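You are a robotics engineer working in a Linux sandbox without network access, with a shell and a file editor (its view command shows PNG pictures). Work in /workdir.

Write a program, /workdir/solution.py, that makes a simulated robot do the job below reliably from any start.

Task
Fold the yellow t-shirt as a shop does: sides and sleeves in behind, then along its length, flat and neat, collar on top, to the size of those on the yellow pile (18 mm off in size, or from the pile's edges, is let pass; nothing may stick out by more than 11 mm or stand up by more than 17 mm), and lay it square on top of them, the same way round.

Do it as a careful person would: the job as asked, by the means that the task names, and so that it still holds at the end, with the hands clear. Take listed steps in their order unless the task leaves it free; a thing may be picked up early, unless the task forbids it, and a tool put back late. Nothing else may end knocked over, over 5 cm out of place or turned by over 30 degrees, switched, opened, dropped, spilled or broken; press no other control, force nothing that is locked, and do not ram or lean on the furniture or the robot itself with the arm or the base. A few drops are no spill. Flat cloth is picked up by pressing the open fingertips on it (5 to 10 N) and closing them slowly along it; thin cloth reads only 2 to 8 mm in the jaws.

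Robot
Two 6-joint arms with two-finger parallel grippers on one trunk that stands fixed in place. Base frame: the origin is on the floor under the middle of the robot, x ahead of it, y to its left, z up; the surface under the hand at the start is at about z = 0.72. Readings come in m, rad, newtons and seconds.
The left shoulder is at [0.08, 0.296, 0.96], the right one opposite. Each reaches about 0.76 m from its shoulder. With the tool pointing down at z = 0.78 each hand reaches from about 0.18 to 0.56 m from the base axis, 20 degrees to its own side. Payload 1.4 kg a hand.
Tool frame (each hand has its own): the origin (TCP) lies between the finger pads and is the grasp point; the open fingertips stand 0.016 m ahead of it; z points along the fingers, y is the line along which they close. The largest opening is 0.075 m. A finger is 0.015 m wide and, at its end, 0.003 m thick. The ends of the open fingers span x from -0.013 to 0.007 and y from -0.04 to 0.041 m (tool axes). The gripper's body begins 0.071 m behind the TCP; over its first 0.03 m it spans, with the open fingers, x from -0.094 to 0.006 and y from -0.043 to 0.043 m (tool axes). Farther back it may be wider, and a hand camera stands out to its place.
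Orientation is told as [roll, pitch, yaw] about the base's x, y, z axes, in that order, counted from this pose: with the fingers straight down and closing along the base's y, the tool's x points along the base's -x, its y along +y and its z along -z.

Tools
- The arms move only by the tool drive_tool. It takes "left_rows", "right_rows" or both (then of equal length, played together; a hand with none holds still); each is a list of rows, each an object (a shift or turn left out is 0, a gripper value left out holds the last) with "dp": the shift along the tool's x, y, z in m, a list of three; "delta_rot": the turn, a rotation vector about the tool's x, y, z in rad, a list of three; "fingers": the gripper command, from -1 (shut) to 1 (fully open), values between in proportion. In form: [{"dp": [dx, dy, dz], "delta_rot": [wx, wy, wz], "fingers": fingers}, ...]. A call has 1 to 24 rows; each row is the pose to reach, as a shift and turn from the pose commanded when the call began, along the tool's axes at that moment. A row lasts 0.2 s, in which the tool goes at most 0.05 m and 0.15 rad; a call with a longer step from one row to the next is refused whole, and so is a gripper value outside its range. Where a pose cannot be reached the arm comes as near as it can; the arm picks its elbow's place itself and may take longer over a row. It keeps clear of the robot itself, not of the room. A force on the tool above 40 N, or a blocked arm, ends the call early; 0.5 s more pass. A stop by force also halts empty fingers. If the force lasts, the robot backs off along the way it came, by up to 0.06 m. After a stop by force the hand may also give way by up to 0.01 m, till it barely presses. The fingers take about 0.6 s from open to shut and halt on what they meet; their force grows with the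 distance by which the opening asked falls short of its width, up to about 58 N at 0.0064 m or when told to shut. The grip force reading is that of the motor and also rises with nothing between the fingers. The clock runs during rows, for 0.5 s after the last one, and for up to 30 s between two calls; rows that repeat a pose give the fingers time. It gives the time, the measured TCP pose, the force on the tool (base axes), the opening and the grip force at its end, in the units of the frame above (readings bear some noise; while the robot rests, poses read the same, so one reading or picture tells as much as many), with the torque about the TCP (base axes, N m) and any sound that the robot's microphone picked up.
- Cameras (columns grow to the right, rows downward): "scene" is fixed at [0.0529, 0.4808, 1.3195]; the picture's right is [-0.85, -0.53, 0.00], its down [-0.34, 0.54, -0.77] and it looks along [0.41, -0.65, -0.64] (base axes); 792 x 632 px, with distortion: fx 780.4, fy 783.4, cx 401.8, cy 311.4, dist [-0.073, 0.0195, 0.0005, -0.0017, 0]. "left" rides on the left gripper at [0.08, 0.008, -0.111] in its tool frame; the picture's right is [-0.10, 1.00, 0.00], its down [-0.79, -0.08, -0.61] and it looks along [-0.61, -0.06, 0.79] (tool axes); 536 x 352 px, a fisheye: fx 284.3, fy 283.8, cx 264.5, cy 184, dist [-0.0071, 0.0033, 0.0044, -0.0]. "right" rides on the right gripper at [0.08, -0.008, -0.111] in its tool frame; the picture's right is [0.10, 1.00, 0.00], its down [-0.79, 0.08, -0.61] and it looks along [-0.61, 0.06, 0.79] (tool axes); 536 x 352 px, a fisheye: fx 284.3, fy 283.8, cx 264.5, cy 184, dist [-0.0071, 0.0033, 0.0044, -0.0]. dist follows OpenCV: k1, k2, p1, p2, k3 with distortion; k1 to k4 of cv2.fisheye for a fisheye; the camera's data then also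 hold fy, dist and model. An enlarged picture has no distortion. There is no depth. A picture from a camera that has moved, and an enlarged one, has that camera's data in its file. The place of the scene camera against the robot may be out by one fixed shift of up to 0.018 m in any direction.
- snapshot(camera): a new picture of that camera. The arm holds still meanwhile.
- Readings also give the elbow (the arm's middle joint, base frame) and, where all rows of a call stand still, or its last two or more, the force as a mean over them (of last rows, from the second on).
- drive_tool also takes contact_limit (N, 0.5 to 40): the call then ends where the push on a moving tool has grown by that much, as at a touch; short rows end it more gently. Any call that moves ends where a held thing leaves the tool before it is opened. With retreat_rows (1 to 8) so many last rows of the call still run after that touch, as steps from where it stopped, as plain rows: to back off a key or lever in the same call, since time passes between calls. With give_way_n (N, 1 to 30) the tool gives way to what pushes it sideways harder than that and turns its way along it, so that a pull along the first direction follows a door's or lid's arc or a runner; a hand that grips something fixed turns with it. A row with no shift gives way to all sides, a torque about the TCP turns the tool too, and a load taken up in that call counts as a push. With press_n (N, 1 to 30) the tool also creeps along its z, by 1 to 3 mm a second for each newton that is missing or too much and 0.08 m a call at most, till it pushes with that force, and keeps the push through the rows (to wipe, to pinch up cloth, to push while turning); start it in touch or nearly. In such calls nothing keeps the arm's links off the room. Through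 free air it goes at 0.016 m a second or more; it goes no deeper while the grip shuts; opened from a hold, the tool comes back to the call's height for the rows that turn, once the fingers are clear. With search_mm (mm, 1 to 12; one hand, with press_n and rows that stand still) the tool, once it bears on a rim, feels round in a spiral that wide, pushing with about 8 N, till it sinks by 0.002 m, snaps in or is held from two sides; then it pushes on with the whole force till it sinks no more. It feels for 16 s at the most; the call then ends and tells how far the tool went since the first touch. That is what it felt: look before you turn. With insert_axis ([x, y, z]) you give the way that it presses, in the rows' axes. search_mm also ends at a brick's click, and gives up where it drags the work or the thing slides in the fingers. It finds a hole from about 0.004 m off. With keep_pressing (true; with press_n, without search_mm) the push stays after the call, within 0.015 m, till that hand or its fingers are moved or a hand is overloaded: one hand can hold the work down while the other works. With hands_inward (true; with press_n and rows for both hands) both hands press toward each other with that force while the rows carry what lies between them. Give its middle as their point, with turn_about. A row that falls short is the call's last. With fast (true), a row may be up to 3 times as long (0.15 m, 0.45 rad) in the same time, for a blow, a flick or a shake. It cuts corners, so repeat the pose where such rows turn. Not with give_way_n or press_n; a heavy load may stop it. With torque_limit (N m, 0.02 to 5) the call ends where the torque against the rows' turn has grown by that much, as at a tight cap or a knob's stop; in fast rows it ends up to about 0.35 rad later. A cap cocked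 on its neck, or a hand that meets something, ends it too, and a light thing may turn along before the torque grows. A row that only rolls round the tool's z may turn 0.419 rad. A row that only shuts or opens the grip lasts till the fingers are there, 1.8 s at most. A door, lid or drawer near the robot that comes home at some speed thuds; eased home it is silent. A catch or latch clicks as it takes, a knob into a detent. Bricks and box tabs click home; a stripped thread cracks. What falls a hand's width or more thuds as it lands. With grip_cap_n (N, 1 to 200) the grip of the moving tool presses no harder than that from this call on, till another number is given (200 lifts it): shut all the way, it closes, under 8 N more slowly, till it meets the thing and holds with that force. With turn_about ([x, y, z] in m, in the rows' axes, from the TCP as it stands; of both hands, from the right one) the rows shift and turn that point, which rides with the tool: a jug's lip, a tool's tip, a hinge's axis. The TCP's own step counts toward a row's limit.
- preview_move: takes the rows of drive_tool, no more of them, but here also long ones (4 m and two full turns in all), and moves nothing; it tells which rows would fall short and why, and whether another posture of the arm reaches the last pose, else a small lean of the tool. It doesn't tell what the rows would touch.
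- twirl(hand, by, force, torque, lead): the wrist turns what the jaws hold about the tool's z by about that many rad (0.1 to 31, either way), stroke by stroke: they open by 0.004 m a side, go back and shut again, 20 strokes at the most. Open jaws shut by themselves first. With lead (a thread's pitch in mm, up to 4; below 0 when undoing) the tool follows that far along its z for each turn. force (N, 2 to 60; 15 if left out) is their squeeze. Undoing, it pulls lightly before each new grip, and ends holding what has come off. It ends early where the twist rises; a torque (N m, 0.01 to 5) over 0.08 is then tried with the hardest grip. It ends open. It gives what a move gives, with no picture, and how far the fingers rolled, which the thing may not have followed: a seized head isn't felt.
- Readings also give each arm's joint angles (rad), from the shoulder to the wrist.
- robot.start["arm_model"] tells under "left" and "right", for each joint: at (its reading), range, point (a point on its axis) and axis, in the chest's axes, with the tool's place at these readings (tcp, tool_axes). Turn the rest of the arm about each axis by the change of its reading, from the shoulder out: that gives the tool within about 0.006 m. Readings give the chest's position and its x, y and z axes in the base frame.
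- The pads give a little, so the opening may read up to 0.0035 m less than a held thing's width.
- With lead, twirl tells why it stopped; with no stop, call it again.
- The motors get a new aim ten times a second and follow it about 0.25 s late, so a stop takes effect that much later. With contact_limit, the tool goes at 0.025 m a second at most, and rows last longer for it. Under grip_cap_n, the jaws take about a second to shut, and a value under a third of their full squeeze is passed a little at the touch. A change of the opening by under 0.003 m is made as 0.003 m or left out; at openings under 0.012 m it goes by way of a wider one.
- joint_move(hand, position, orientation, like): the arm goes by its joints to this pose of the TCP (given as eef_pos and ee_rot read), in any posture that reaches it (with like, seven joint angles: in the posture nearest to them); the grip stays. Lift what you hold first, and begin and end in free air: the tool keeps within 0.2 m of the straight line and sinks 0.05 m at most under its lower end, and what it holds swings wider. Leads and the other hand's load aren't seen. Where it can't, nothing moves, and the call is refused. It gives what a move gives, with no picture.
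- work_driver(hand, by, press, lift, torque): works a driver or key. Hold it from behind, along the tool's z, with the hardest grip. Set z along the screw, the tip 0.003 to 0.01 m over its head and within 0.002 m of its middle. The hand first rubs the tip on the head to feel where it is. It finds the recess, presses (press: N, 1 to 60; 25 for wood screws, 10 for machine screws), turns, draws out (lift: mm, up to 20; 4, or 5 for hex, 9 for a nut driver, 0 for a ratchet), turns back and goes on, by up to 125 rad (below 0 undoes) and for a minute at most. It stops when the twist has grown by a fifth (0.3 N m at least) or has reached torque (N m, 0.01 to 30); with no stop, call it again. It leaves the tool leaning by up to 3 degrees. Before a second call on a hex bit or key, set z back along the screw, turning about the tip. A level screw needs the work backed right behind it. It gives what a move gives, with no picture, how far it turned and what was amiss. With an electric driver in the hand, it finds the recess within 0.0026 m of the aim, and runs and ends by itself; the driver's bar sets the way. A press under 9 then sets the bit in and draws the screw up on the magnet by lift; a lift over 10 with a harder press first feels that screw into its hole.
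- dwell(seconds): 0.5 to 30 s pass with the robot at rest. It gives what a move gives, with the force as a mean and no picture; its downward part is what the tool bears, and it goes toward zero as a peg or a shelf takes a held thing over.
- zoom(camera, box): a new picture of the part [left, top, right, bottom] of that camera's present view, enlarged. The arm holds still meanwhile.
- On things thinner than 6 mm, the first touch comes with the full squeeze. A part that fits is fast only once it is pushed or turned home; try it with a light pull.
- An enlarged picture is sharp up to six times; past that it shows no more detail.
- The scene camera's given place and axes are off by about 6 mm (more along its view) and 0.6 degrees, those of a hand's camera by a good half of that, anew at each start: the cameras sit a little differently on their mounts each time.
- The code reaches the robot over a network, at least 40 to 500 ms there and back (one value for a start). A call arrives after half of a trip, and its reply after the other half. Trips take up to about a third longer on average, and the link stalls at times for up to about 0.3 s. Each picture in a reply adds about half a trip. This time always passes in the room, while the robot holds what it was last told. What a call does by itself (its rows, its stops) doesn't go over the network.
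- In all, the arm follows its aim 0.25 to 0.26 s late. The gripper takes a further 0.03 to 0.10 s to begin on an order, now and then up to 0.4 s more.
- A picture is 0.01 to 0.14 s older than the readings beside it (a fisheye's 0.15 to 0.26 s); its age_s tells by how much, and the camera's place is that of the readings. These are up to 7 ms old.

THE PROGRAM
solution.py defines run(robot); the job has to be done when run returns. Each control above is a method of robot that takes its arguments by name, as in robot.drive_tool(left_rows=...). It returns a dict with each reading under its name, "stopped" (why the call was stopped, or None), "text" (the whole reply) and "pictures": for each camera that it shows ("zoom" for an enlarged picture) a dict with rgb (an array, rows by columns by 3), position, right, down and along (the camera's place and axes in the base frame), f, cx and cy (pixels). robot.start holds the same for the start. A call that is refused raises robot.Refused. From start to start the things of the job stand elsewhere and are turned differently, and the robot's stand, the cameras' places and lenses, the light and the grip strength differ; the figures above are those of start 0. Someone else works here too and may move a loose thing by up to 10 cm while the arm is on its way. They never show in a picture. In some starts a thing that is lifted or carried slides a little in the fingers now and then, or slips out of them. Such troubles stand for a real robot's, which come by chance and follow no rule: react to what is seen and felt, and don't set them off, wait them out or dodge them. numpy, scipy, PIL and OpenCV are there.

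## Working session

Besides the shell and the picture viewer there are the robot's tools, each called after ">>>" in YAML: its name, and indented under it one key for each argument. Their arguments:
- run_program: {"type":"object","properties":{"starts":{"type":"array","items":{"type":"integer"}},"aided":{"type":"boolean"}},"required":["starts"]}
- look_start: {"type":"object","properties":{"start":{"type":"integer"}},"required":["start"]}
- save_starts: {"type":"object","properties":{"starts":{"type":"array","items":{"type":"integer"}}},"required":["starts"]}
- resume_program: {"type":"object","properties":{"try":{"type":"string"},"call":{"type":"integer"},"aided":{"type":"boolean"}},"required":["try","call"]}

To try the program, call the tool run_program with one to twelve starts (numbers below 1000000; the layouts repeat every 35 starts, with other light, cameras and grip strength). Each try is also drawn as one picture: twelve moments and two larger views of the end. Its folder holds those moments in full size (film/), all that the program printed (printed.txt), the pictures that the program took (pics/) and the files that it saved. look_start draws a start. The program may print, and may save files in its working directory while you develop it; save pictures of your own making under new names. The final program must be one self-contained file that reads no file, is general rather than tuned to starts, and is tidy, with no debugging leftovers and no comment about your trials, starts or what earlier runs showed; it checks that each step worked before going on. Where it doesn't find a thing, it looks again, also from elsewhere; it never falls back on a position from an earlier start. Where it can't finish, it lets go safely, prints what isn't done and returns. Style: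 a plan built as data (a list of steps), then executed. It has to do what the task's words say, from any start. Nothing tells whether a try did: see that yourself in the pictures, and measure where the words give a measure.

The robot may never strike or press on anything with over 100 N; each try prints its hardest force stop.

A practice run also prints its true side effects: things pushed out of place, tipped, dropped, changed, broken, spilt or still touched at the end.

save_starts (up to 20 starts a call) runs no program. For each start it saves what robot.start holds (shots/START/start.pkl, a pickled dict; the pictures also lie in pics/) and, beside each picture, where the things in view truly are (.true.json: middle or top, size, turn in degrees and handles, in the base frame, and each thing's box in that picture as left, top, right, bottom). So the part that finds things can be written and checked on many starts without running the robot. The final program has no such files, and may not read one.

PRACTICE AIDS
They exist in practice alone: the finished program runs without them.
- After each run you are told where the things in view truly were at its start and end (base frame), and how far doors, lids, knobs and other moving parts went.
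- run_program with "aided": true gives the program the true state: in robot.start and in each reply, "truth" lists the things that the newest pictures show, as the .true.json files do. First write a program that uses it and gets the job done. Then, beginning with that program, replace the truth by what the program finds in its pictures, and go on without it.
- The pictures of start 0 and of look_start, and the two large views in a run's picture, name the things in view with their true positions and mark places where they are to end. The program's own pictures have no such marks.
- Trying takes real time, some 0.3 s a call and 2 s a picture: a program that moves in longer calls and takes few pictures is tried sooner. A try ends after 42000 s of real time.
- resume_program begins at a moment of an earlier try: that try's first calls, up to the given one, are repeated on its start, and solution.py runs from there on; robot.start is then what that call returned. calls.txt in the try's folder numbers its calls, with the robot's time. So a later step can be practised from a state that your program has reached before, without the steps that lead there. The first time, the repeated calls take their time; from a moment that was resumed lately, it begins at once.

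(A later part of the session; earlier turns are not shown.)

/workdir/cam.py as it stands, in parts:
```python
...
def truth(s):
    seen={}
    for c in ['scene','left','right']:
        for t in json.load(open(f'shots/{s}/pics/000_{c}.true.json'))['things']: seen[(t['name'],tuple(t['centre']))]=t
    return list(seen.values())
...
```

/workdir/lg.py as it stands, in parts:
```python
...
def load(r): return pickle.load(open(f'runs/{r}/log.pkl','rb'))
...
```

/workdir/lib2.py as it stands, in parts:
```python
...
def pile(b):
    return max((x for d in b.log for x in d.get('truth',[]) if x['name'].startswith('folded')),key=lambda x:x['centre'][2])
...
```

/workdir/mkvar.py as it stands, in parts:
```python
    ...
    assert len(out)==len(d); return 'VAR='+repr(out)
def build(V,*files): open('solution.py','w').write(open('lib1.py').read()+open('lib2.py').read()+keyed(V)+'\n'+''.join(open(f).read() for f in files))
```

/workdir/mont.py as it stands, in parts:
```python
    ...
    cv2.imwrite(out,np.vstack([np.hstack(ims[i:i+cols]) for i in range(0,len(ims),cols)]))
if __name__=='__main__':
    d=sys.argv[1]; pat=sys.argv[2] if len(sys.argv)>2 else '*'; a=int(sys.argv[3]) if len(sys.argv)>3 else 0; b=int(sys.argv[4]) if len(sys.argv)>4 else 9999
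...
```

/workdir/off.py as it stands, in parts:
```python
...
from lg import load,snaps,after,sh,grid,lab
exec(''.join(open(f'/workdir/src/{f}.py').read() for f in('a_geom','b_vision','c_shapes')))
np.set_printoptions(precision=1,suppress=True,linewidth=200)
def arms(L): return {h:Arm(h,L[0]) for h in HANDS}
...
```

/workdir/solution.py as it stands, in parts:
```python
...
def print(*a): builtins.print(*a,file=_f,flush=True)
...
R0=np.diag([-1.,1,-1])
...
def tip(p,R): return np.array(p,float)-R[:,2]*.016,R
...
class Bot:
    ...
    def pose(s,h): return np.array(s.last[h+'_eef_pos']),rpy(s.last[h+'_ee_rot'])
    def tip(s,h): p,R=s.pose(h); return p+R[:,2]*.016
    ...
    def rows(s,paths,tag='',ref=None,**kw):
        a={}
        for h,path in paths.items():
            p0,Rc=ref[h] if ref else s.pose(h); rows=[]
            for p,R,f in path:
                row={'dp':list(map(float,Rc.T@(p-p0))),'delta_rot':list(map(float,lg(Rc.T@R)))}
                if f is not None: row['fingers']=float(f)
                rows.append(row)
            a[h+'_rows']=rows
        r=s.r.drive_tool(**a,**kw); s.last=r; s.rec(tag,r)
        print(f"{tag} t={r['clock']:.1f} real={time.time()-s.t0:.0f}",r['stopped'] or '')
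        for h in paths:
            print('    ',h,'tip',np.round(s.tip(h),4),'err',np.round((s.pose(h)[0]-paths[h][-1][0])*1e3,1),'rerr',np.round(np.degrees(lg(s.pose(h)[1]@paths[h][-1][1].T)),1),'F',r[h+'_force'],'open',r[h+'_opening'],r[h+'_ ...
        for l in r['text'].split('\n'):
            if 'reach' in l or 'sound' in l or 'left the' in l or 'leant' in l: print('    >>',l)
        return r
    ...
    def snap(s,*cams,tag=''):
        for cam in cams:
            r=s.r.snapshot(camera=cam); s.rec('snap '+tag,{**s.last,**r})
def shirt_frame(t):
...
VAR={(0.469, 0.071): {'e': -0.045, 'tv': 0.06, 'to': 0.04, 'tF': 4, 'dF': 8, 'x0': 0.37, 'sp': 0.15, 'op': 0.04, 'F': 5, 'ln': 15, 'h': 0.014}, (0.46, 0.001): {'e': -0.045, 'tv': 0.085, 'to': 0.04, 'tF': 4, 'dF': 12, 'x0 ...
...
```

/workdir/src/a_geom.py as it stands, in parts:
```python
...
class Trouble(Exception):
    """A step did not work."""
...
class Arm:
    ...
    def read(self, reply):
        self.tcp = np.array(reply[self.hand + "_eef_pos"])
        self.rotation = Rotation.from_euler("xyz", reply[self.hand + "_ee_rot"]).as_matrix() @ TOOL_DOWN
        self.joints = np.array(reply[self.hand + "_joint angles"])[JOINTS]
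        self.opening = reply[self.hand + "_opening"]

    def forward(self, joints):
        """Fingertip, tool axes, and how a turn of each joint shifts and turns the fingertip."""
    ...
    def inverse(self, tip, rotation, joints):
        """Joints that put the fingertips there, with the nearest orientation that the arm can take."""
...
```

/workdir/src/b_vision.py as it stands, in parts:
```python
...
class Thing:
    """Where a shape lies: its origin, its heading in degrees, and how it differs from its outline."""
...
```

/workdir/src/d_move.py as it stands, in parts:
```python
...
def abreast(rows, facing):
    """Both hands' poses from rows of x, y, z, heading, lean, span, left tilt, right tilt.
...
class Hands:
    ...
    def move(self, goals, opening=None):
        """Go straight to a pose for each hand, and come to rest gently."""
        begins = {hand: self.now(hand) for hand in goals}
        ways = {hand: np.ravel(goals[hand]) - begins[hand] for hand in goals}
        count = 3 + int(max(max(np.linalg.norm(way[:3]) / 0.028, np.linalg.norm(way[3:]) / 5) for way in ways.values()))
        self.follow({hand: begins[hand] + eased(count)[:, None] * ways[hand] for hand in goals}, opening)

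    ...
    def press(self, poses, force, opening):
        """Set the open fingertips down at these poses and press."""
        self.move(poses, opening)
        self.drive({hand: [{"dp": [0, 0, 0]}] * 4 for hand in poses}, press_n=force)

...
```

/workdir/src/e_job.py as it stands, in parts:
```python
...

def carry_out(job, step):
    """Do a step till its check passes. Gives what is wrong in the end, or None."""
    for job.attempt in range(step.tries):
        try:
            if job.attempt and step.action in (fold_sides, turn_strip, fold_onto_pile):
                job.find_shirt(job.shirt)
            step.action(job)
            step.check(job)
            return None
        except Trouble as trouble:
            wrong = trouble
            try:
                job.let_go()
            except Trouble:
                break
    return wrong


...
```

```bash
cd /workdir && cat > src/z_dev.py <<'EOF'


# ================================================================ development only
import builtins, inspect, pickle, time, traceback
_LOG, _TXT, _T0 = [], open('log.txt', 'w'), time.time()
def note(*a): builtins.print(*a, file=_TXT, flush=True)
def _where():
    f, names = inspect.currentframe(), []
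    while f:
        if f.f_code.co_name in ('carry_out', 'run', '_run'): break
        names.append(f.f_code.co_name); f = f.f_back
    return '/'.join(n for n in reversed(names) if n not in ('_where', 'drive_tool', 'snapshot', 'drive', '<listcomp>', '<dictcomp>', '_rec', '_fit', 'dwell'))
_JOB = []
class Spy:
    def __init__(s, robot): s.r, s.start, s.Refused, s.last = robot, robot.start, robot.Refused, robot.start; _LOG.append({**robot.start, 'tag': 'start'})
    def _rec(s, r, kind, **k): _LOG.append({**s.last, **r, 'tag': kind + _where(), **k}); return r
    def drive_tool(s, **a):
        r = s.last = s._rec(s.r.drive_tool(**a), '', args=a); n = len(a.get('left_rows') or a.get('right_rows'))
        note(len(_LOG) - 1, _LOG[-1]['tag'], n, f"t={r['clock']:.1f} real={time.time()-_T0:.0f}", r['stopped'] or '')
        for h in HANDS:
            if h + '_rows' in a and _JOB:
                arm = _JOB[0].hands.arms[h]; arm.read(r); _LOG[-1][h + '_tip'] = arm.tip(); _LOG[-1][h + '_aim'] = arm.pose
                note('     ', h[0], np.round(arm.tip(), 4), 'off', np.round((arm.tip() - arm.pose[:3]) * 1e3, 1), 'F', r[h + '_force'], r[h + '_opening'])
        for l in r['text'].split('\n'):
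            if 'reach' in l or 'sound' in l or 'left the' in l or 'leant' in l: note('    >>', l)
        return r
    def dwell(s, **a): r = s.last = s._rec(s.r.dwell(**a), 'dwell '); return r
    def snapshot(s, camera): return s._rec(s.r.snapshot(camera=camera), 'snap ')
_fit0 = fit
def fit(pictures, guess, *a, **k):
    t0 = time.process_time(); t = _fit0(pictures, guess, *a, **k); name = next(n for n, v in globals().items() if v is t.shape)
    _LOG[-1].setdefault('fits', []).append(dict(shape=name, place=t.place, heading=t.heading, form=t.form, n=t.edge_count, agree=t.agreement, errors=[(p.arm.hand, p.error) for p in pictures]))
    note('  FIT', len(_LOG) - 1, name, np.round(t.place, 4), round(t.heading, 1), np.round(t.form * 1e3), t.edge_count, round(t.agreement, 2), f'cpu {time.process_time()-t0:.2f}')
    return t
def mark(job, name, cams=('scene',)):
    T = []
    for c in cams: T += job.hands.robot.snapshot(camera=c).get('truth') or []; _LOG[-1]['mark'] = name
    sh = next((t for t in T if 'neck' in t), None); pl = sorted({str(t): t for t in T if t['name'].startswith('folded')}.values(), key=lambda t: t['centre'][2])
    if T: note('TRUTH', name, repr((sh, [(t['centre'], t['yaw'] + 90) for t in pl])))
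_J0 = Job.__init__
def _init(s, robot): _J0(s, robot); _JOB.append(s)
Job.__init__ = _init
_T1 = Trouble.__init__
def _ti(s, *a): _T1(s, *a); note('TROUBLE', *a)
Trouble.__init__ = _ti
def _marked(step):
    def check(job):
        try: step.check(job)
        finally: mark(job, step.action.__name__)
    return step._replace(check=check)
_run = run
def run(robot):
    global PLAN
    key = next((tuple(np.round(t['centre'][:2], 3)) for t in robot.start.get('truth') or [] if 'neck' in t), None)
    v = VAR.get(key, VAR.get(None, {})); note('VAR', v); globals().update(v)
    if 'EXTRA' in globals(): EXTRA()
    PLAN = [_marked(s) for s in PLAN]
    try: _run(Spy(robot))
    except Exception: builtins.print(traceback.format_exc()[-600:]); note(traceback.format_exc())
    finally: pickle.dump(_LOG, open('log.pkl', 'wb'))
EOF
cat > build.py <<'EOF'
from cam import truth
PARTS=['a_geom','b_vision','c_shapes','d_move','e_job']
def source(): return ''.join(open(f'/workdir/src/{p}.py').read().rstrip('\n')+'\n' for p in PARTS)
def build(V=None,extra='',out='solution.py'):
    s=source()
    if V is not None:
        K={}
        for k,v in V.items():
            if k is None: K[None]=v; continue
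            c=[x for x in truth(k%35) if 'neck' in x][0]['centre']; K[round(c[0],3),round(c[1],3)]=v
        assert len(K)==len(V)
        s+=open('/workdir/src/z_dev.py').read()+'VAR='+repr(K)+'\n'+extra
    open('/workdir/'+out,'w').write(s)
if __name__=='__main__': build()
EOF
cat > dry.py <<'EOF'
"""kinematic dry run of solution.py, with rendered stand-in pictures taken from the job's own belief"""
import pickle,numpy as np,sys,os,time
from scipy.spatial.transform import Rotation as Rot
from cam import truth
def dry(start,path='/workdir/solution.py',verbose=False):
    os.chdir('/workdir/tmp'); G={}; exec(open(path).read(),G); R0=G['TOOL_DOWN']; T=truth(start); os.chdir('/workdir/tmp')
    class Fake:
        class Refused(Exception): pass
        def __init__(s):
            s.start=pickle.load(open(f'/workdir/shots/{start}/start.pkl','rb')); s.start['truth']=T; s.st={k:v for k,v in s.start.items() if k not in('pictures','arm_model')}
            s.A={h:G['Arm'](h,s.start) for h in('left','right')}; s.worst=[]
        def drive_tool(s,**a):
            n=None
            for h in('left','right'):
                rows=a.get(h+'_rows')
                if not rows: continue
                assert 1<=len(rows)<=24 and n in(None,len(rows)); n=len(rows); A=s.A[h]; q=A.joints
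                p=np.array(s.st[h+'_eef_pos']);R=Rot.from_euler('xyz',s.st[h+'_ee_rot']).as_matrix()@R0; lp=np.zeros(3);lw=np.zeros(3)
                for r in rows:
                    dp=np.array(r.get('dp',[0,0,0.]));w=np.array(r.get('delta_rot',[0,0,0.]))
                    if np.linalg.norm(dp-lp)>.05 or max(np.linalg.norm(w-lw),(Rot.from_rotvec(lw).inv()*Rot.from_rotvec(w)).magnitude())>.15: print('!!! step too long',h,np.linalg.norm(dp-lp),np.linalg.norm(w-lw))
                    lp,lw=dp,w
                    if 'fingers' in r: assert -1<=r['fingers']<=1; s.st[h+'_opening']=max((r['fingers']+1)/2*.075,.003)
                    R1=R@Rot.from_rotvec(w).as_matrix(); tip=p+R@dp+R1[:,2]*.016; q=A.inverse(tip,R1,q); t1,R2,_=A.forward(q)
                    if np.linalg.norm(t1-tip)>.002: print('  short',h,np.round(tip,3),round(np.linalg.norm(t1-tip)*1e3))
                s.st[h+'_eef_pos']=list(p+R@dp); s.st[h+'_ee_rot']=list(Rot.from_matrix(R1@R0).as_euler('xyz')); j=np.zeros(7); j[G['JOINTS']]=q; s.st[h+'_joint angles']=list(j); A.read(s.st)
            s.st['clock']+=.2*n+.5
            return {**s.st,'stopped':None,'text':''}
        def dwell(s,seconds): s.st['clock']+=seconds; return {**s.st,'stopped':None,'text':''}
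        def snapshot(s,camera): s.st['clock']+=.17; return {**s.st,'pictures':{camera:s.start['pictures'][camera]},'truth':None}
    sh=next(t for t in T if 'neck' in t); c=np.array(sh['own_corners'])[:,:2]; o=(c[0]+c[1])/2; hd=G['bearing'](np.array(sh['neck'][:2])-o)
    pl=max((t for t in T if t['name'].startswith('folded')),key=lambda t:t['centre'][2]); Thing=G['Thing']; seen=set()
    def search(pictures,shape,area,headings):
        if shape not in seen and shape is G['SHIRT']: seen.add(shape); return Thing(shape,o-G['unit'](hd)*G['HEM'],hd)
        if shape not in seen and shape is G['PILE']: seen.add(shape); return Thing(shape,pl['centre'][:2],pl['yaw']+90)
        return Thing(shape,[(area[0]+area[1])/2,(area[2]+area[3])/2],np.mean(headings))
    def fit(pictures,guess,*a,**k): guess.edge_count,guess.agreement=300,1.; return guess
    G['search']=search; G['_fit0' if '_fit0' in G else 'fit']=fit
    F=Fake(); t0=time.process_time(); G['run'](F); print(start,'clock',round(F.st['clock']),'cpu',round(time.process_time()-t0,1)); os.chdir('/workdir')
if __name__=='__main__':
    for s in sys.argv[1:]: dry(int(s))
EOF
python -c "
from build import *
build({None:{}},out='tmp/dev.py')
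from dry import dry
dry(0,'/workdir/tmp/dev.py')
"; cut -c1-150 tmp/log.txt | head -230
```

```text
Traceback (most recent call last):
  File "<string>", line 5, in <module>
    dry(0,'/workdir/tmp/dev.py')
    ~~~^^^^^^^^^^^^^^^^^^^^^^^^^
  File "/workdir/dry.py", line 6, in dry
    os.chdir('/workdir/tmp'); G={}; exec(open(path).read(),G); R0=G['TOOL_DOWN']; T=truth(start); os.chdir('/workdir/tmp')
                                                                                    ~~~~~^^^^^^^
  File "/workdir/cam.py", line 31, in truth
    for t in json.load(open(f'shots/{s}/pics/000_{c}.true.json'))['things']: seen[(t['name'],tuple(t['centre']))]=t
                       ~~~~^^^^^^^^^^^^^^^^^^^^^^^^^^^^^^^^^^^^^
FileNotFoundError: [Errno 2] No such file or directory: 'shots/0/pics/000_scene.true.json'
```

```bash
cd /workdir && sed -i "s|    os.chdir('/workdir/tmp'); G={}; exec|    T=truth(start); os.chdir('/workdir/tmp'); G={}; exec|; s|; T=truth(start); os.chdir('/workdir/tmp')$||" dry.py && python -c "
from build import *
build({None:{}},out='tmp/dev.py')
from dry import dry
dry(0,'/workdir/tmp/dev.py')
"; cut -c1-110 tmp/log.txt | grep -v '^      ' | head -130
```

```text
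0 clock 132 cpu 3.0
VAR {}
1 survey/move/follow 10 t=2.5 real=0 
4 survey/move/follow 10 t=5.3 real=0 
  FIT 6 SHIRT [0.4528 0.0726] -4.4 [] 300 1.0 cpu 0.00
7 check/pile_is_seen/find_pile/find/move/follow 9 t=8.0 real=0 
  FIT 8 PILE [ 0.345 -0.345] -3.0 [] 300 1.0 cpu 0.00
10 turn_shirt/find_shirt/find/move/follow 11 t=11.0 real=0 
  FIT 12 SHIRT [0.4528 0.0726] -4.4 [] 300 1.0 cpu 0.00
13 turn_shirt/turn/slide/move/follow 14 t=14.7 real=0 
14 turn_shirt/turn/slide/press/move/follow 5 t=16.2 real=0 
15 turn_shirt/turn/slide/press 4 t=17.5 real=0 
16 turn_shirt/turn/slide/follow 12 t=20.4 real=1 
17 turn_shirt/turn/slide/move/follow 5 t=21.9 real=1 
18 check/side_is_in_reach/find_shirt/find/move/follow 16 t=25.6 real=1 
  FIT 20 SHIRT [0.495  0.0917] 50.0 [] 300 1.0 cpu 0.00
22 fold_sides/aim_at_shirt/move/follow 16 t=29.8 real=1 
  FIT 24 SHIRT [0.495  0.0917] 50.0 [] 300 1.0 cpu 0.00
25 fold_sides/aim_at_shirt/move/follow 4 t=31.4 real=1 
  FIT 27 SHIRT [0.495  0.0917] 50.0 [] 300 1.0 cpu 0.00
28 fold_sides/pinch/press/move/follow 3 t=32.9 real=1 
29 fold_sides/pinch/press 4 t=34.2 real=1 
30 fold_sides/pinch 4 t=35.5 real=1 
31 fold_sides/follow 4 t=36.8 real=1 
32 fold_sides/follow 16 t=40.5 real=1 
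33 fold_sides/follow 12 t=43.4 real=1 
34 fold_sides/follow 12 t=46.2 real=1 
35 fold_sides/release/follow 5 t=47.8 real=1 
36 check/sides_are_in/find_shirt/find/move/follow 24 t=53.0 real=1 
  FIT 38 STRIP [0.4209 0.0475] 87.0 [0. 0. 0. 0. 0. 0. 0. 0.] 300 1.0 cpu 0.00
40 turn_strip/turn/slide/move/follow 14 t=56.9 real=2 
41 turn_strip/turn/slide/press/move/follow 5 t=58.4 real=2 
42 turn_strip/turn/slide/press 4 t=59.7 real=2 
43 turn_strip/turn/slide/follow 20 t=64.2 real=2 
44 turn_strip/turn/slide/move/follow 5 t=65.7 real=2 
45 check/strip_is_ahead/find_shirt/find/move/follow 17 t=69.6 real=2 
  FIT 47 STRIP [0.43  0.115] -4.5 [0. 0. 0. 0. 0. 0. 0. 0.] 300 1.0 cpu 0.00
49 fetch_pile/find_pile/find/move/follow 11 t=72.8 real=2 
  FIT 50 PILE [ 0.345 -0.345] -3.0 [] 300 1.0 cpu 0.00
51 fetch_pile/slide/move/follow 7 t=74.8 real=2 
52 fetch_pile/slide/press/move/follow 5 t=76.3 real=2 
53 fetch_pile/slide/press 4 t=77.6 real=2 
54 fetch_pile/slide/follow 11 t=80.3 real=2 
55 fetch_pile/slide/move/follow 5 t=81.8 real=2 
56 check/pile_is_near/find_pile/find/move/follow 7 t=83.7 real=2 
  FIT 57 PILE [ 0.385 -0.18 ] -3.0 [] 300 1.0 cpu 0.00
59 fold_onto_pile/aim_at_shirt/move/follow 21 t=88.8 real=2 
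  FIT 61 STRIP [0.43  0.115] -4.5 [0. 0. 0. 0. 0. 0. 0. 0.] 300 1.0 cpu 0.00
62 fold_onto_pile/aim_at_shirt/move/follow 6 t=90.8 real=2 
  FIT 64 STRIP [0.43  0.115] -4.5 [0. 0. 0. 0. 0. 0. 0. 0.] 300 1.0 cpu 0.00
65 fold_onto_pile/pinch/press/move/follow 4 t=92.5 real=2 
66 fold_onto_pile/pinch/press 4 t=93.8 real=2 
67 fold_onto_pile/pinch 4 t=95.1 real=2 
68 fold_onto_pile/carry/follow 4 t=96.4 real=2 
69 fold_onto_pile/carry/follow 19 t=100.7 real=2 
  FIT 71 PILE [ 0.385 -0.18 ] -3.0 [] 300 1.0 cpu 0.00
72 fold_onto_pile/carry/follow 9 t=103.3 real=2 
  FIT 74 PILE_NEAR_HALF [ 0.385 -0.18 ] -3.0 [] 300 1.0 cpu 0.00
75 fold_onto_pile/carry/follow 10 t=106.1 real=3 
76 fold_onto_pile/release/follow 5 t=107.6 real=3 
77 fold_onto_pile/move/follow 18 t=111.7 real=3 
78 check/shirt_is_on_pile/find_pile/find/move/follow 7 t=113.6 real=3 
  FIT 79 FOLDED [ 0.385 -0.18 ] -3.0 [0. 0. 0. 0. 0. 0. 0. 0.] 300 1.0 cpu 0.00
81 return_pile/move/follow 21 t=118.7 real=3 
82 return_pile/move/follow 12 t=121.6 real=3 
83 return_pile/follow 17 t=125.5 real=3 
84 return_pile/follow 7 t=127.4 real=3 
85 check/pile_is_home/find_pile/find/move/follow 21 t=132.1 real=3 
  FIT 86 FOLDED [ 0.345 -0.345] -3.0 [0. 0. 0. 0. 0. 0. 0. 0.] 300 1.0 cpu 0.00
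```

```bash
cd /workdir && python -c "
from dry import dry
for s in range(35): dry(s,'/workdir/tmp/dev.py')
" 2>&1 | tr '\n' ';' | cut -c1-3000; nproc
```

```text
Traceback (most recent call last):;  File "<string>", line 3, in <module>;    for s in range(35): dry(s,'/workdir/tmp/dev.py');                        ~~~^^^^^^^^^^^^^^^^^^^^^^^^^;  File "/workdir/dry.py", line 32, in dry;    pl=max((t for t in T if t['name'].startswith('folded')),key=lambda t:t['centre'][2]); Thing=G['Thing']; seen=set();ValueError: max() iterable argument is empty;0 clock 132 cpu 3.3;1 clock 137 cpu 3.3;2 clock 135 cpu 3.2;3 clock 141 cpu 3.3;4 clock 134 cpu 3.2;5 clock 133 cpu 3.2;6 clock 133 cpu 3.1;7 clock 131 cpu 3.1;8 clock 133 cpu 3.1;
2
```

```bash
cd /workdir && cat truths.py | head -20; sed -i "s|key=lambda t:t\['centre'\]\[2\]); Thing|key=lambda t:t['centre'][2],default={'centre':[.45,-.54,.77],'yaw':-80}); Thing|" dry.py; python -c "
from dry import dry
for s in range(9,35): dry(s,'/workdir/tmp/dev.py')
" 2>&1 | tr '\n' ';' | cut -c1-3000; python - <<'EOF'
from cam import truth
import numpy as np
for s in range(35):
    T=truth(s); sh=next(t for t in T if 'neck' in t); P=[t for t in T if t['name'].startswith('folded')]
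    pl=max(P,key=lambda t:t['centre'][2]) if P else None
    print(s,sh['centre'][:2],pl and (pl['centre'][:2],pl['yaw']+90),end=' | ')
EOF
```

```text
import json,glob
for s in range(35):
    seen={}
    for c in ['scene','left','right']:
        for t in json.load(open(f'shots/{s}/pics/000_{c}.true.json'))['things']:
            seen[(t['name'],tuple(t['centre']))]=t
    print('--',s)
    for (n,c),t in sorted(seen.items()):
        if 'neck' in t: print('  ',n,c,t['own_corners'],t['neck'])
        else: print('  ',n,c,t.get('size'),t.get('yaw'))
9 clock 140 cpu 3.0;10 clock 137 cpu 3.4;11 clock 136 cpu 3.2;12 clock 136 cpu 3.4;13 clock 137 cpu 3.0;14 clock 131 cpu 2.9;15 clock 138 cpu 3.3;16 clock 129 cpu 2.9;17 clock 137 cpu 3.2;18 clock 135 cpu 3.1;19 clock 135 cpu 3.0;20 clock 136 cpu 3.2;21 clock 134 cpu 3.1;22 clock 136 cpu 3.3;23 clock 134 cpu 3.2;24 clock 133 cpu 3.1;25 clock 133 cpu 3.1;26 clock 133 cpu 2.9;27 clock 135 cpu 2.9;28 clock 136 cpu 2.9;29 clock 139 cpu 3.3;30 clock 138 cpu 3.1;31 clock 130 cpu 3.1;32 clock 133 cpu 2.9;33 clock 131 cpu 3.1;34 clock 133 cpu 3.2;
0 [0.469, 0.071] ([0.345, -0.345], -3.0) | 1 [0.46, 0.001] ([0.438, -0.461], -5.0) | 2 [0.48, 0.045] ([0.418, -0.409], -5.0) | 3 [0.506, -0.073] ([0.475, -0.548], 2.0) | 4 [0.434, 0.064] ([0.31, -0.403], 0.0) | 5 [0.42, -0.006] ([0.328, -0.399], 14.0) | 6 [0.437, 0.103] ([0.469, -0.378], 5.0) | 7 [0.52, 0.118] ([0.405, -0.291], -6.0) | 8 [0.539, 0.093] ([0.352, -0.369], 3.0) | 9 [0.504, 0.095] None | 10 [0.497, -0.004] ([0.416, -0.48], -1.0) | 11 [0.467, 0.023] ([0.359, -0.447], -1.0) | 12 [0.479, -0.027] ([0.442, -0.472], 9.0) | 13 [0.471, -0.071] ([0.343, -0.514], 14.0) | 14 [0.466, 0.065] ([0.336, -0.34], -2.0) | 15 [0.473, -0.069] ([0.333, -0.498], -2.0) | 16 [0.458, 0.095] ([0.355, -0.312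], 16.0) | 17 [0.449, 0.065] ([0.325, -0.448], -4.0) | 18 [0.468, 0.053] ([0.326, -0.405], -4.0) | 19 [0.417, -0.001] ([0.347, -0.449], 14.0) | 20 [0.466, 0.045] ([0.366, -0.451], 2.0) | 21 [0.468, 0.095] ([0.433, -0.379], 3.0) | 22 [0.483, 0.021] ([0.315, -0.384], -10.0) | 23 [0.48, 0.047] ([0.354, -0.401], 11.0) | 24 [0.443, 0.09] ([0.357, -0.349], -14.0) | 25 [0.455, 0.025] ([0.365, -0.403], 8.0) | 26 [0.481, 0.152] ([0.483, -0.343], 4.0) | 27 [0.475, 0.024] ([0.383, -0.418], -3.0) | 28 [0.487, 0.04] ([0.314, -0.41], -6.0) | 29 [0.428, 0.082] None | 30 [0.475, -0.042] ([0.396, -0.445], -16.0) | 31 [0.522, 0.096] ([0.37, -0.311], -5.0) | 32 [0.45, 0.039] ([0.321, -0.368], -7.0) | 33 [0.492, 0.098] ([0.353, -0.329], 3.0) | 34 [0.439, 0.097] ([0.316, -0.333], -6.0) | 
```

```bash
cd /workdir && cat > src/x_extra.py <<'EOF'
def EXTRA():
    d0 = Spy.drive_tool
    def drive_tool(s, **a):
        r = d0(s, **a); tag = _LOG[-1]['tag']
        if any(k in tag for k in globals().get('SCENE_AFTER', ())): s.snapshot('scene')
        return r
    Spy.drive_tool = drive_tool
    if globals().get('PAT'):
        def pat(job):
            def at(h): return abreast([*job.pile.at(PAT, 0), PILE_TOP + h, job.pile.heading, 0, 0.15, 25, 20], facing=True)
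            job.hands.move(at(0.1), 0.04); job.hands.press(at(0.02), 5, 0.04); job.hands.move(at(0.1))
            job.hands.move({"left": [0.3, 0.2, 0.96, -30, 0, 0], "right": [*job.pile.at(-0.05, -0.06), 0.96, job.pile.heading + 20, 0, 0]}, WIDE)
        PLAN.insert(6, Step('pat', pat, shirt_is_on_pile, 1))
SCENE_AFTER = ('fold_sides/follow', 'carry', 'fold_onto_pile/release')
EOF
cat > mk7.py <<'EOF'
from build import *
S=[35,38,40+35,42,43,44,48,51,57,61,64,65]; V={}
for i,s in enumerate(S):
    V[s]=dict(SIDE_SPAN=[.395,.385][i//6],FOLD_SPAN=[.145,.17][i%2],LANDING=[.125,.15][i//2%2],PAT=[0,0,-.085][i%3])
build(V,open('src/x_extra.py').read()); print(S)
EOF
sed -i 's/40+35/40+70+105/' mk7.py; python - <<'EOF'
import re
s=open('/workdir/src/z_dev.py').read()
s=s.replace("'_rec', '_fit', 'dwell'","'_rec', '_fit', 'dwell', 'check'")
open('/workdir/src/z_dev.py','w').write(s)
EOF
python mk7.py && python dry.py 7 && grep -c . tmp/log.txt && grep pat tmp/log.txt
```

```text
[35, 38, 215, 42, 43, 44, 48, 51, 57, 61, 64, 65]
7 clock 132 cpu 2.5
156
```

```bash
cd /workdir && python dry.py 9 && grep -E '^[0-9]+ pat' tmp/log.txt
```

```text
9 clock 156 cpu 2.8
90 pat/move/follow 21 t=126.8 real=2 
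91 pat/press/move/follow 5 t=128.3 real=2 
92 pat/press 4 t=129.6 real=2 
93 pat/move/follow 5 t=131.1 real=2 
94 pat/move/follow 17 t=135.0 real=3 
```

>>> run_program:
  starts: [35,38,215,42,43,44,48,51,57,61,64,65]
  aided: true

```text
start 35: the program ran to its end; ended at 215 s after 118 calls; force stops 1, the hardest at 61 N; side effects: none; picture: runs/014_start35/film.png
truly, at the start (base frame, m): yellow t-shirt middle [0.469, 0.071, 0.722], its own corners (two of the hem, then the upper outer ends) [[0.224, 0.273, 0.722], [0.196, -0.09, 0.723], [0.574, -0.212, 0.723], [0.617, 0.335, 0.723]], the middle of its top edge [0.692, 0.054, 0.722], 100% lying open; folded yellow t-shirt middle [0.345, -0.345, 0.772], turned -93.0 degrees; folded yellow t-shirt middle [0.354, -0.349, 0.751], turned -92.0 degrees; folded yellow t-shirt middle [0.348, -0.345, 0.73], turned -95.0 degrees; red tape gun middle [0.364, 0.514, 0.749], turned 10.0 degrees
truly, at the end (base frame, m): yellow t-shirt middle [0.372, -0.316, 0.794], its own corners (two of the hem, then the upper outer ends) [[0.499, -0.267, 0.791], [0.495, -0.376, 0.791], [0.41, -0.297, 0.787], [0.44, -0.34, 0.801]], the middle of its top edge [0.482, -0.341, 0.804], 27% lying open; folded yellow t-shirt middle [0.374, -0.344, 0.772], turned -95.0 degrees; folded yellow t-shirt middle [0.384, -0.344, 0.751], turned -93.0 degrees; folded yellow t-shirt middle [0.379, -0.34, 0.73], turned -95.0 degrees; red tape gun middle [0.364, 0.514, 0.749], turned 10.0 degrees
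Not done: push the pile back to its place (the pile is not back in its place).

start 38: the program ran to its end; ended at 176 s after 109 calls; force stops 2, the hardest at 52 N; side effects: ht pile was pushed out of place; picture: runs/014_start38/film.png
truly, at the start (base frame, m): yellow t-shirt middle [0.506, -0.073, 0.722], its own corners (two of the hem, then the upper outer ends) [[0.275, 0.144, 0.722], [0.223, -0.217, 0.723], [0.593, -0.363, 0.723], [0.67, 0.18, 0.723]], the middle of its top edge [0.728, -0.105, 0.722], 100% lying open; red tape gun middle [0.414, 0.364, 0.749], turned 10.0 degrees; folded yellow t-shirt middle [0.475, -0.548, 0.772], turned -88.0 degrees; folded yellow t-shirt middle [0.488, -0.547, 0.751], turned -87.0 degrees; folded yellow t-shirt middle [0.479, -0.544, 0.73], turned -90.0 degrees
truly, at the end (base frame, m): yellow t-shirt middle [0.505, -0.558, 0.788], its own corners (two of the hem, then the upper outer ends) [[0.602, -0.446, 0.794], [0.607, -0.625, 0.751], [0.613, -0.645, 0.769], [0.577, -0.527, 0.788]], the middle of its top edge [0.616, -0.555, 0.784], 30% lying open; folded yellow t-shirt middle [0.502, -0.529, 0.772], turned -86.0 degrees; folded yellow t-shirt middle [0.504, -0.475, 0.751], turned -76.0 degrees; folded yellow t-shirt middle [0.497, -0.471, 0.73], turned -79.0 degrees; red tape gun middle [0.414, 0.364, 0.749], turned 10.0 degrees
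truly, parts that move: brown carton right bottom flap turns from 90 (shut) to 0 (open) degrees: -0 at the start, -0 to -0 on the way, -0 at the end; brown carton right wall turns from 90 (shut) to 0 (open) degrees: 2 at the start, 2 to 2 on the way, 2 at the end; brown carton right top flap turns from 90 (shut) to 0 (open) degrees: -0 at the start, -0 to -0 on the way, -0 at the end; brown carton back bottom flap turns from 90 (shut) to 0 (open) degrees: 0 at the start, 0 to 0 on the way, 0 at the end; brown carton back wall turns from 90 (shut) to 0 (open) degrees: 178 at the start, 178 to 178 on the way, 178 at the end; brown carton back top flap turns from 90 (shut) to 0 (open) degrees: 0 at the start, 0 to 0 on the way, 0 at the end

start 215: the program ran to its end; ended at 76 s after 52 calls; force stops 0; side effects: none; picture: runs/014_start215/film.png
truly, at the start (base frame, m): yellow t-shirt middle [0.42, -0.006, 0.722], its own corners (two of the hem, then the upper outer ends) [[0.163, 0.18, 0.722], [0.158, -0.185, 0.723], [0.543, -0.282, 0.723], [0.551, 0.266, 0.723]], the middle of its top edge [0.644, -0.01, 0.722], 100% lying open; folded yellow t-shirt middle [0.328, -0.399, 0.772], turned -76.0 degrees; folded yellow t-shirt middle [0.34, -0.393, 0.751], turned -75.0 degrees; folded yellow t-shirt middle [0.333, -0.389, 0.73], turned -78.0 degrees
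truly, at the end (base frame, m): yellow t-shirt middle [0.501, 0.014, 0.724], its own corners (two of the hem, then the upper outer ends) [[0.208, -0.049, 0.722], [0.485, -0.281, 0.722], [0.733, -0.13, 0.721], [0.404, 0.303, 0.721]], the middle of its top edge [0.65, 0.149, 0.722], 96% lying open; folded yellow t-shirt middle [0.328, -0.399, 0.772], turned -76.0 degrees; folded yellow t-shirt middle [0.34, -0.393, 0.751], turned -75.0 degrees; folded yellow t-shirt middle [0.333, -0.389, 0.73], turned -78.0 degrees; red tape gun middle [0.364, 0.464, 0.749], turned 10.0 degrees
Not done: turn the shirt within reach of both hands (the shirt is not to be seen as it should lie).
Not done: fold the sides and sleeves in behind.
Not done: turn the shirt back.
Not done: draw the pile within reach.
Not done: fold the shirt along its length onto the pile.
Not done: pat.

start 42: the program ran to its end; ended at 196 s after 115 calls; force stops 2, the hardest at 58 N; side effects: none; picture: runs/014_start42/film.png
truly, at the start (base frame, m): yellow t-shirt middle [0.52, 0.118, 0.722], its own corners (two of the hem, then the upper outer ends) [[0.272, 0.316, 0.722], [0.25, -0.048, 0.723], [0.63, -0.163, 0.722], [0.663, 0.385, 0.723]], the middle of its top edge [0.744, 0.105, 0.722], 100% lying open; folded yellow t-shirt middle [0.405, -0.291, 0.772], turned -96.0 degrees; folded yellow t-shirt middle [0.414, -0.297, 0.751], turned -95.0 degrees; folded yellow t-shirt middle [0.408, -0.293, 0.73], turned -98.0 degrees; red tape gun middle [0.414, 0.564, 0.749], turned 10.0 degrees
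truly, at the end (base frame, m): yellow t-shirt middle [0.418, -0.277, 0.788], its own corners (two of the hem, then the upper outer ends) [[0.545, -0.208, 0.76], [0.52, -0.392, 0.775], [0.502, -0.322, 0.787], [0.496, -0.265, 0.789]], the middle of its top edge [0.523, -0.283, 0.778], 30% lying open; folded yellow t-shirt middle [0.389, -0.292, 0.772], turned -98.0 degrees; folded yellow t-shirt middle [0.404, -0.302, 0.751], turned -96.0 degrees; folded yellow t-shirt middle [0.405, -0.299, 0.73], turned -99.0 degrees
Not done: push the pile back to its place (the pile is not back in its place).

start 43: the program ran to its end; ended at 198 s after 109 calls; force stops 1, the hardest at 55 N; side effects: none; picture: runs/014_start43/film.png
truly, at the start (base frame, m): yellow t-shirt middle [0.539, 0.093, 0.722], its own corners (two of the hem, then the upper outer ends) [[0.281, 0.278, 0.722], [0.277, -0.087, 0.723], [0.663, -0.183, 0.723], [0.669, 0.366, 0.723]], the middle of its top edge [0.763, 0.09, 0.722], 100% lying open; folded yellow t-shirt middle [0.352, -0.369, 0.772], turned -87.0 degrees; folded yellow t-shirt middle [0.365, -0.366, 0.751], turned -86.0 degrees; folded yellow t-shirt middle [0.358, -0.363, 0.73], turned -88.0 degrees
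truly, at the end (base frame, m): yellow t-shirt middle [0.373, -0.364, 0.793], its own corners (two of the hem, then the upper outer ends) [[0.477, -0.277, 0.773], [0.479, -0.445, 0.787], [0.454, -0.385, 0.795], [0.462, -0.36, 0.797]], the middle of its top edge [0.479, -0.384, 0.785], 29% lying open; folded yellow t-shirt middle [0.374, -0.377, 0.772], turned -97.0 degrees; folded yellow t-shirt middle [0.383, -0.384, 0.751], turned -96.0 degrees; folded yellow t-shirt middle [0.378, -0.38, 0.73], turned -99.0 degrees; red tape gun middle [0.414, 0.514, 0.749], turned 10.0 degrees

start 44: the program ran to its end; ended at 239 s after 134 calls; force stops 0; side effects: ht pile was pushed out of place; picture: runs/014_start44/film.png
truly, at the start (base frame, m): yellow t-shirt middle [0.504, 0.095, 0.722], its own corners (two of the hem, then the upper outer ends) [[0.235, 0.263, 0.722], [0.255, -0.101, 0.723], [0.645, -0.172, 0.722], [0.616, 0.376, 0.722]], the middle of its top edge [0.728, 0.107, 0.722], 100% lying open; folded yellow t-shirt middle [0.514, -0.383, 0.772], turned -91.0 degrees; folded yellow t-shirt middle [0.525, -0.384, 0.751], turned -90.0 degrees; folded yellow t-shirt middle [0.517, -0.38, 0.73], turned -92.0 degrees
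truly, at the end (base frame, m): yellow t-shirt middle [0.433, -0.37, 0.797], its own corners (two of the hem, then the upper outer ends) [[0.55, -0.274, 0.772], [0.492, -0.474, 0.787], [0.484, -0.364, 0.788], [0.53, -0.372, 0.783]], the middle of its top edge [0.546, -0.415, 0.783], 30% lying open; folded yellow t-shirt middle [0.429, -0.379, 0.772], turned -96.0 degrees; folded yellow t-shirt middle [0.438, -0.386, 0.751], turned -95.0 degrees; folded yellow t-shirt middle [0.432, -0.382, 0.73], turned -97.0 degrees; red tape gun middle [0.414, 0.514, 0.749], turned 10.0 degrees

start 48: the program ran to its end; ended at 216 s after 120 calls; force stops 3, the hardest at 51 N; side effects: ht pile was pushed out of place; picture: runs/014_start48/film.png
truly, at the start (base frame, m): yellow t-shirt middle [0.471, -0.071, 0.722], its own corners (two of the hem, then the upper outer ends) [[0.222, 0.126, 0.722], [0.202, -0.239, 0.723], [0.583, -0.352, 0.723], [0.612, 0.196, 0.723]], the middle of its top edge [0.695, -0.083, 0.722], 100% lying open; folded yellow t-shirt middle [0.343, -0.514, 0.772], turned -76.0 degrees; folded yellow t-shirt middle [0.355, -0.508, 0.751], turned -75.0 degrees; folded yellow t-shirt middle [0.348, -0.504, 0.73], turned -77.0 degrees; red tape gun middle [0.364, 0.364, 0.749], turned 10.0 degrees
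truly, at the end (base frame, m): yellow t-shirt middle [0.473, -0.52, 0.777], its own corners (two of the hem, then the upper outer ends) [[0.503, -0.389, 0.789], [0.53, -0.488, 0.741], [0.568, -0.474, 0.772], [0.545, -0.49, 0.791]], the middle of its top edge [0.55, -0.437, 0.786], 25% lying open; red tape gun middle [0.364, 0.364, 0.749], turned 10.0 degrees; folded yellow t-shirt middle [0.425, -0.48, 0.772], turned -36.0 degrees; folded yellow t-shirt middle [0.412, -0.439, 0.751], turned -50.0 degrees; folded yellow t-shirt middle [0.405, -0.435, 0.73], turned -52.0 degrees
truly, parts that move: brown carton right wall turns from 90 (shut) to 0 (open) degrees: 2 at the start, 2 to 2 on the way, 2 at the end; brown carton right bottom flap turns from 90 (shut) to 0 (open) degrees: -0 at the start, -0 to -0 on the way, -0 at the end; brown carton right top flap turns from 90 (shut) to 0 (open) degrees: -0 at the start, -0 to -0 on the way, -0 at the end; brown carton back wall turns from 90 (shut) to 0 (open) degrees: 178 at the start, 178 to 178 on the way, 178 at the end; brown carton back bottom flap turns from 90 (shut) to 0 (open) degrees: 0 at the start, 0 to 0 on the way, 0 at the end; brown carton back top flap turns from 90 (shut) to 0 (open) degrees: 0 at the start, 0 to 0 on the way, 0 at the end
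Not done: push the pile back to its place (the pile is not to be seen as it should lie).

start 51: the program ran to its end; ended at 234 s after 159 calls; force stops 0; side effects: none; picture: runs/014_start51/film.png
truly, at the start (base frame, m): yellow t-shirt middle [0.458, 0.095, 0.722], its own corners (two of the hem, then the upper outer ends) [[0.199, 0.278, 0.722], [0.198, -0.087, 0.723], [0.584, -0.18, 0.722], [0.585, 0.369, 0.723]], the middle of its top edge [0.682, 0.094, 0.722], 100% lying open; folded yellow t-shirt middle [0.355, -0.312, 0.772], turned -74.0 degrees; folded yellow t-shirt middle [0.367, -0.307, 0.751], turned -73.0 degrees; folded yellow t-shirt middle [0.36, -0.303, 0.73], turned -75.0 degrees; red tape gun middle [0.364, 0.564, 0.749], turned 10.0 degrees
truly, at the end (base frame, m): yellow t-shirt middle [0.36, -0.297, 0.796], its own corners (two of the hem, then the upper outer ends) [[0.456, -0.229, 0.788], [0.478, -0.328, 0.787], [0.408, -0.243, 0.793], [0.434, -0.325, 0.807]], the middle of its top edge [0.478, -0.28, 0.784], 27% lying open; folded yellow t-shirt middle [0.366, -0.297, 0.772], turned -78.0 degrees; folded yellow t-shirt middle [0.378, -0.292, 0.751], turned -77.0 degrees; folded yellow t-shirt middle [0.371, -0.288, 0.73], turned -80.0 degrees
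Not done: fold the shirt along its length onto the pile (the shirt is not to be seen as it should lie).
Not done: push the pile back to its place (the pile is not to be seen as it should lie).

start 57: the program ran to its end; ended at 179 s after 104 calls; force stops 0; side effects: none; picture: runs/014_start57/film.png
truly, at the start (base frame, m): yellow t-shirt middle [0.483, 0.021, 0.722], its own corners (two of the hem, then the upper outer ends) [[0.237, 0.222, 0.722], [0.211, -0.142, 0.723], [0.589, -0.262, 0.723], [0.63, 0.285, 0.723]], the middle of its top edge [0.706, 0.005, 0.722], 100% lying open; folded yellow t-shirt middle [0.315, -0.384, 0.772], turned -100.0 degrees; folded yellow t-shirt middle [0.323, -0.394, 0.751], turned -99.0 degrees; folded yellow t-shirt middle [0.318, -0.389, 0.73], turned -101.0 degrees; red tape gun middle [0.364, 0.464, 0.749], turned 10.0 degrees
truly, at the end (base frame, m): yellow t-shirt middle [0.342, -0.362, 0.795], its own corners (two of the hem, then the upper outer ends) [[0.434, -0.333, 0.792], [0.453, -0.422, 0.787], [0.398, -0.346, 0.798], [0.438, -0.354, 0.788]], the middle of its top edge [0.456, -0.387, 0.785], 29% lying open; folded yellow t-shirt middle [0.346, -0.375, 0.772], turned -97.0 degrees; folded yellow t-shirt middle [0.355, -0.383, 0.751], turned -96.0 degrees; folded yellow t-shirt middle [0.35, -0.379, 0.73], turned -99.0 degrees; red tape gun middle [0.364, 0.464, 0.749], turned 10.0 degrees

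start 61: the program ran to its end; ended at 232 s after 137 calls; force stops 1, the hardest at 52 N; side effects: none; picture: runs/014_start61/film.png
truly, at the start (base frame, m): yellow t-shirt middle [0.481, 0.152, 0.722], its own corners (two of the hem, then the upper outer ends) [[0.219, 0.331, 0.722], [0.224, -0.034, 0.723], [0.612, -0.12, 0.723], [0.604, 0.428, 0.723]], the middle of its top edge [0.705, 0.155, 0.722], 100% lying open; folded yellow t-shirt middle [0.483, -0.343, 0.772], turned -86.0 degrees; red tape gun middle [0.414, 0.564, 0.749], turned 10.0 degrees; folded yellow t-shirt middle [0.496, -0.34, 0.751], turned -85.0 degrees; folded yellow t-shirt middle [0.489, -0.337, 0.73], turned -88.0 degrees
truly, at the end (base frame, m): yellow t-shirt middle [0.47, -0.327, 0.795], its own corners (two of the hem, then the upper outer ends) [[0.585, -0.275, 0.789], [0.584, -0.404, 0.788], [0.54, -0.289, 0.792], [0.531, -0.378, 0.801]], the middle of its top edge [0.579, -0.367, 0.786], 28% lying open; folded yellow t-shirt middle [0.458, -0.337, 0.772], turned -96.0 degrees; folded yellow t-shirt middle [0.468, -0.339, 0.751], turned -93.0 degrees; folded yellow t-shirt middle [0.462, -0.335, 0.73], turned -96.0 degrees
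truly, parts that move: brown carton right top flap turns from 90 (shut) to 0 (open) degrees: -0 at the start, -0 to -0 on the way, -0 at the end

start 64: the program ran to its end; ended at 185 s after 101 calls; force stops 1, the hardest at 42 N; side effects: none; picture: runs/014_start64/film.png
truly, at the start (base frame, m): yellow t-shirt middle [0.428, 0.082, 0.722], its own corners (two of the hem, then the upper outer ends) [[0.158, 0.249, 0.722], [0.18, -0.115, 0.723], [0.571, -0.184, 0.723], [0.538, 0.364, 0.723]], the middle of its top edge [0.652, 0.096, 0.722], 100% lying open; red tape gun middle [0.364, 0.514, 0.749], turned 10.0 degrees
truly, at the end (base frame, m): yellow t-shirt middle [0.492, -0.39, 0.795], its own corners (two of the hem, then the upper outer ends) [[0.604, -0.31, 0.793], [0.613, -0.446, 0.791], [0.582, -0.408, 0.807], [0.564, -0.38, 0.789]], the middle of its top edge [0.601, -0.38, 0.798], 30% lying open; folded yellow t-shirt middle [0.495, -0.38, 0.772], turned -78.0 degrees; folded yellow t-shirt middle [0.507, -0.374, 0.751], turned -77.0 degrees; folded yellow t-shirt middle [0.5, -0.372, 0.73], turned -79.0 degrees; red tape gun middle [0.364, 0.514, 0.749], turned 10.0 degrees

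start 65: the program ran to its end; ended at 177 s after 104 calls; force stops 0; side effects: ht pile was pushed out of place; picture: runs/014_start65/film.png
truly, at the start (base frame, m): yellow t-shirt middle [0.475, -0.042, 0.722], its own corners (two of the hem, then the upper outer ends) [[0.227, 0.157, 0.722], [0.204, -0.207, 0.723], [0.584, -0.324, 0.723], [0.619, 0.224, 0.723]], the middle of its top edge [0.699, -0.056, 0.722], 100% lying open; red tape gun middle [0.414, 0.414, 0.749], turned 10.0 degrees; folded yellow t-shirt middle [0.396, -0.445, 0.772], turned -106.0 degrees; folded yellow t-shirt middle [0.404, -0.456, 0.751], turned -105.0 degrees; folded yellow t-shirt middle [0.4, -0.447, 0.73], turned -107.0 degrees
truly, at the end (base frame, m): yellow t-shirt middle [0.321, -0.415, 0.793], its own corners (two of the hem, then the upper outer ends) [[0.448, -0.423, 0.795], [0.399, -0.529, 0.791], [0.395, -0.455, 0.787], [0.377, -0.455, 0.793]], the middle of its top edge [0.424, -0.46, 0.793], 30% lying open; folded yellow t-shirt middle [0.322, -0.408, 0.772], turned -115.0 degrees; folded yellow t-shirt middle [0.331, -0.415, 0.751], turned -113.0 degrees; folded yellow t-shirt middle [0.328, -0.407, 0.73], turned -115.0 degrees; red tape gun middle [0.414, 0.414, 0.749], turned 10.0 degrees
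truly, parts that move: brown carton right bottom flap turns from 90 (shut) to 0 (open) degrees: -0 at the start, -0 to -0 on the way, -0 at the end; brown carton right top flap turns from 90 (shut) to 0 (open) degrees: -0 at the start, -0 to -0 on the way, -0 at the end; brown carton right wall turns from 90 (shut) to 0 (open) degrees: 2 at the start, 2 to 2 on the way, 2 at the end
```

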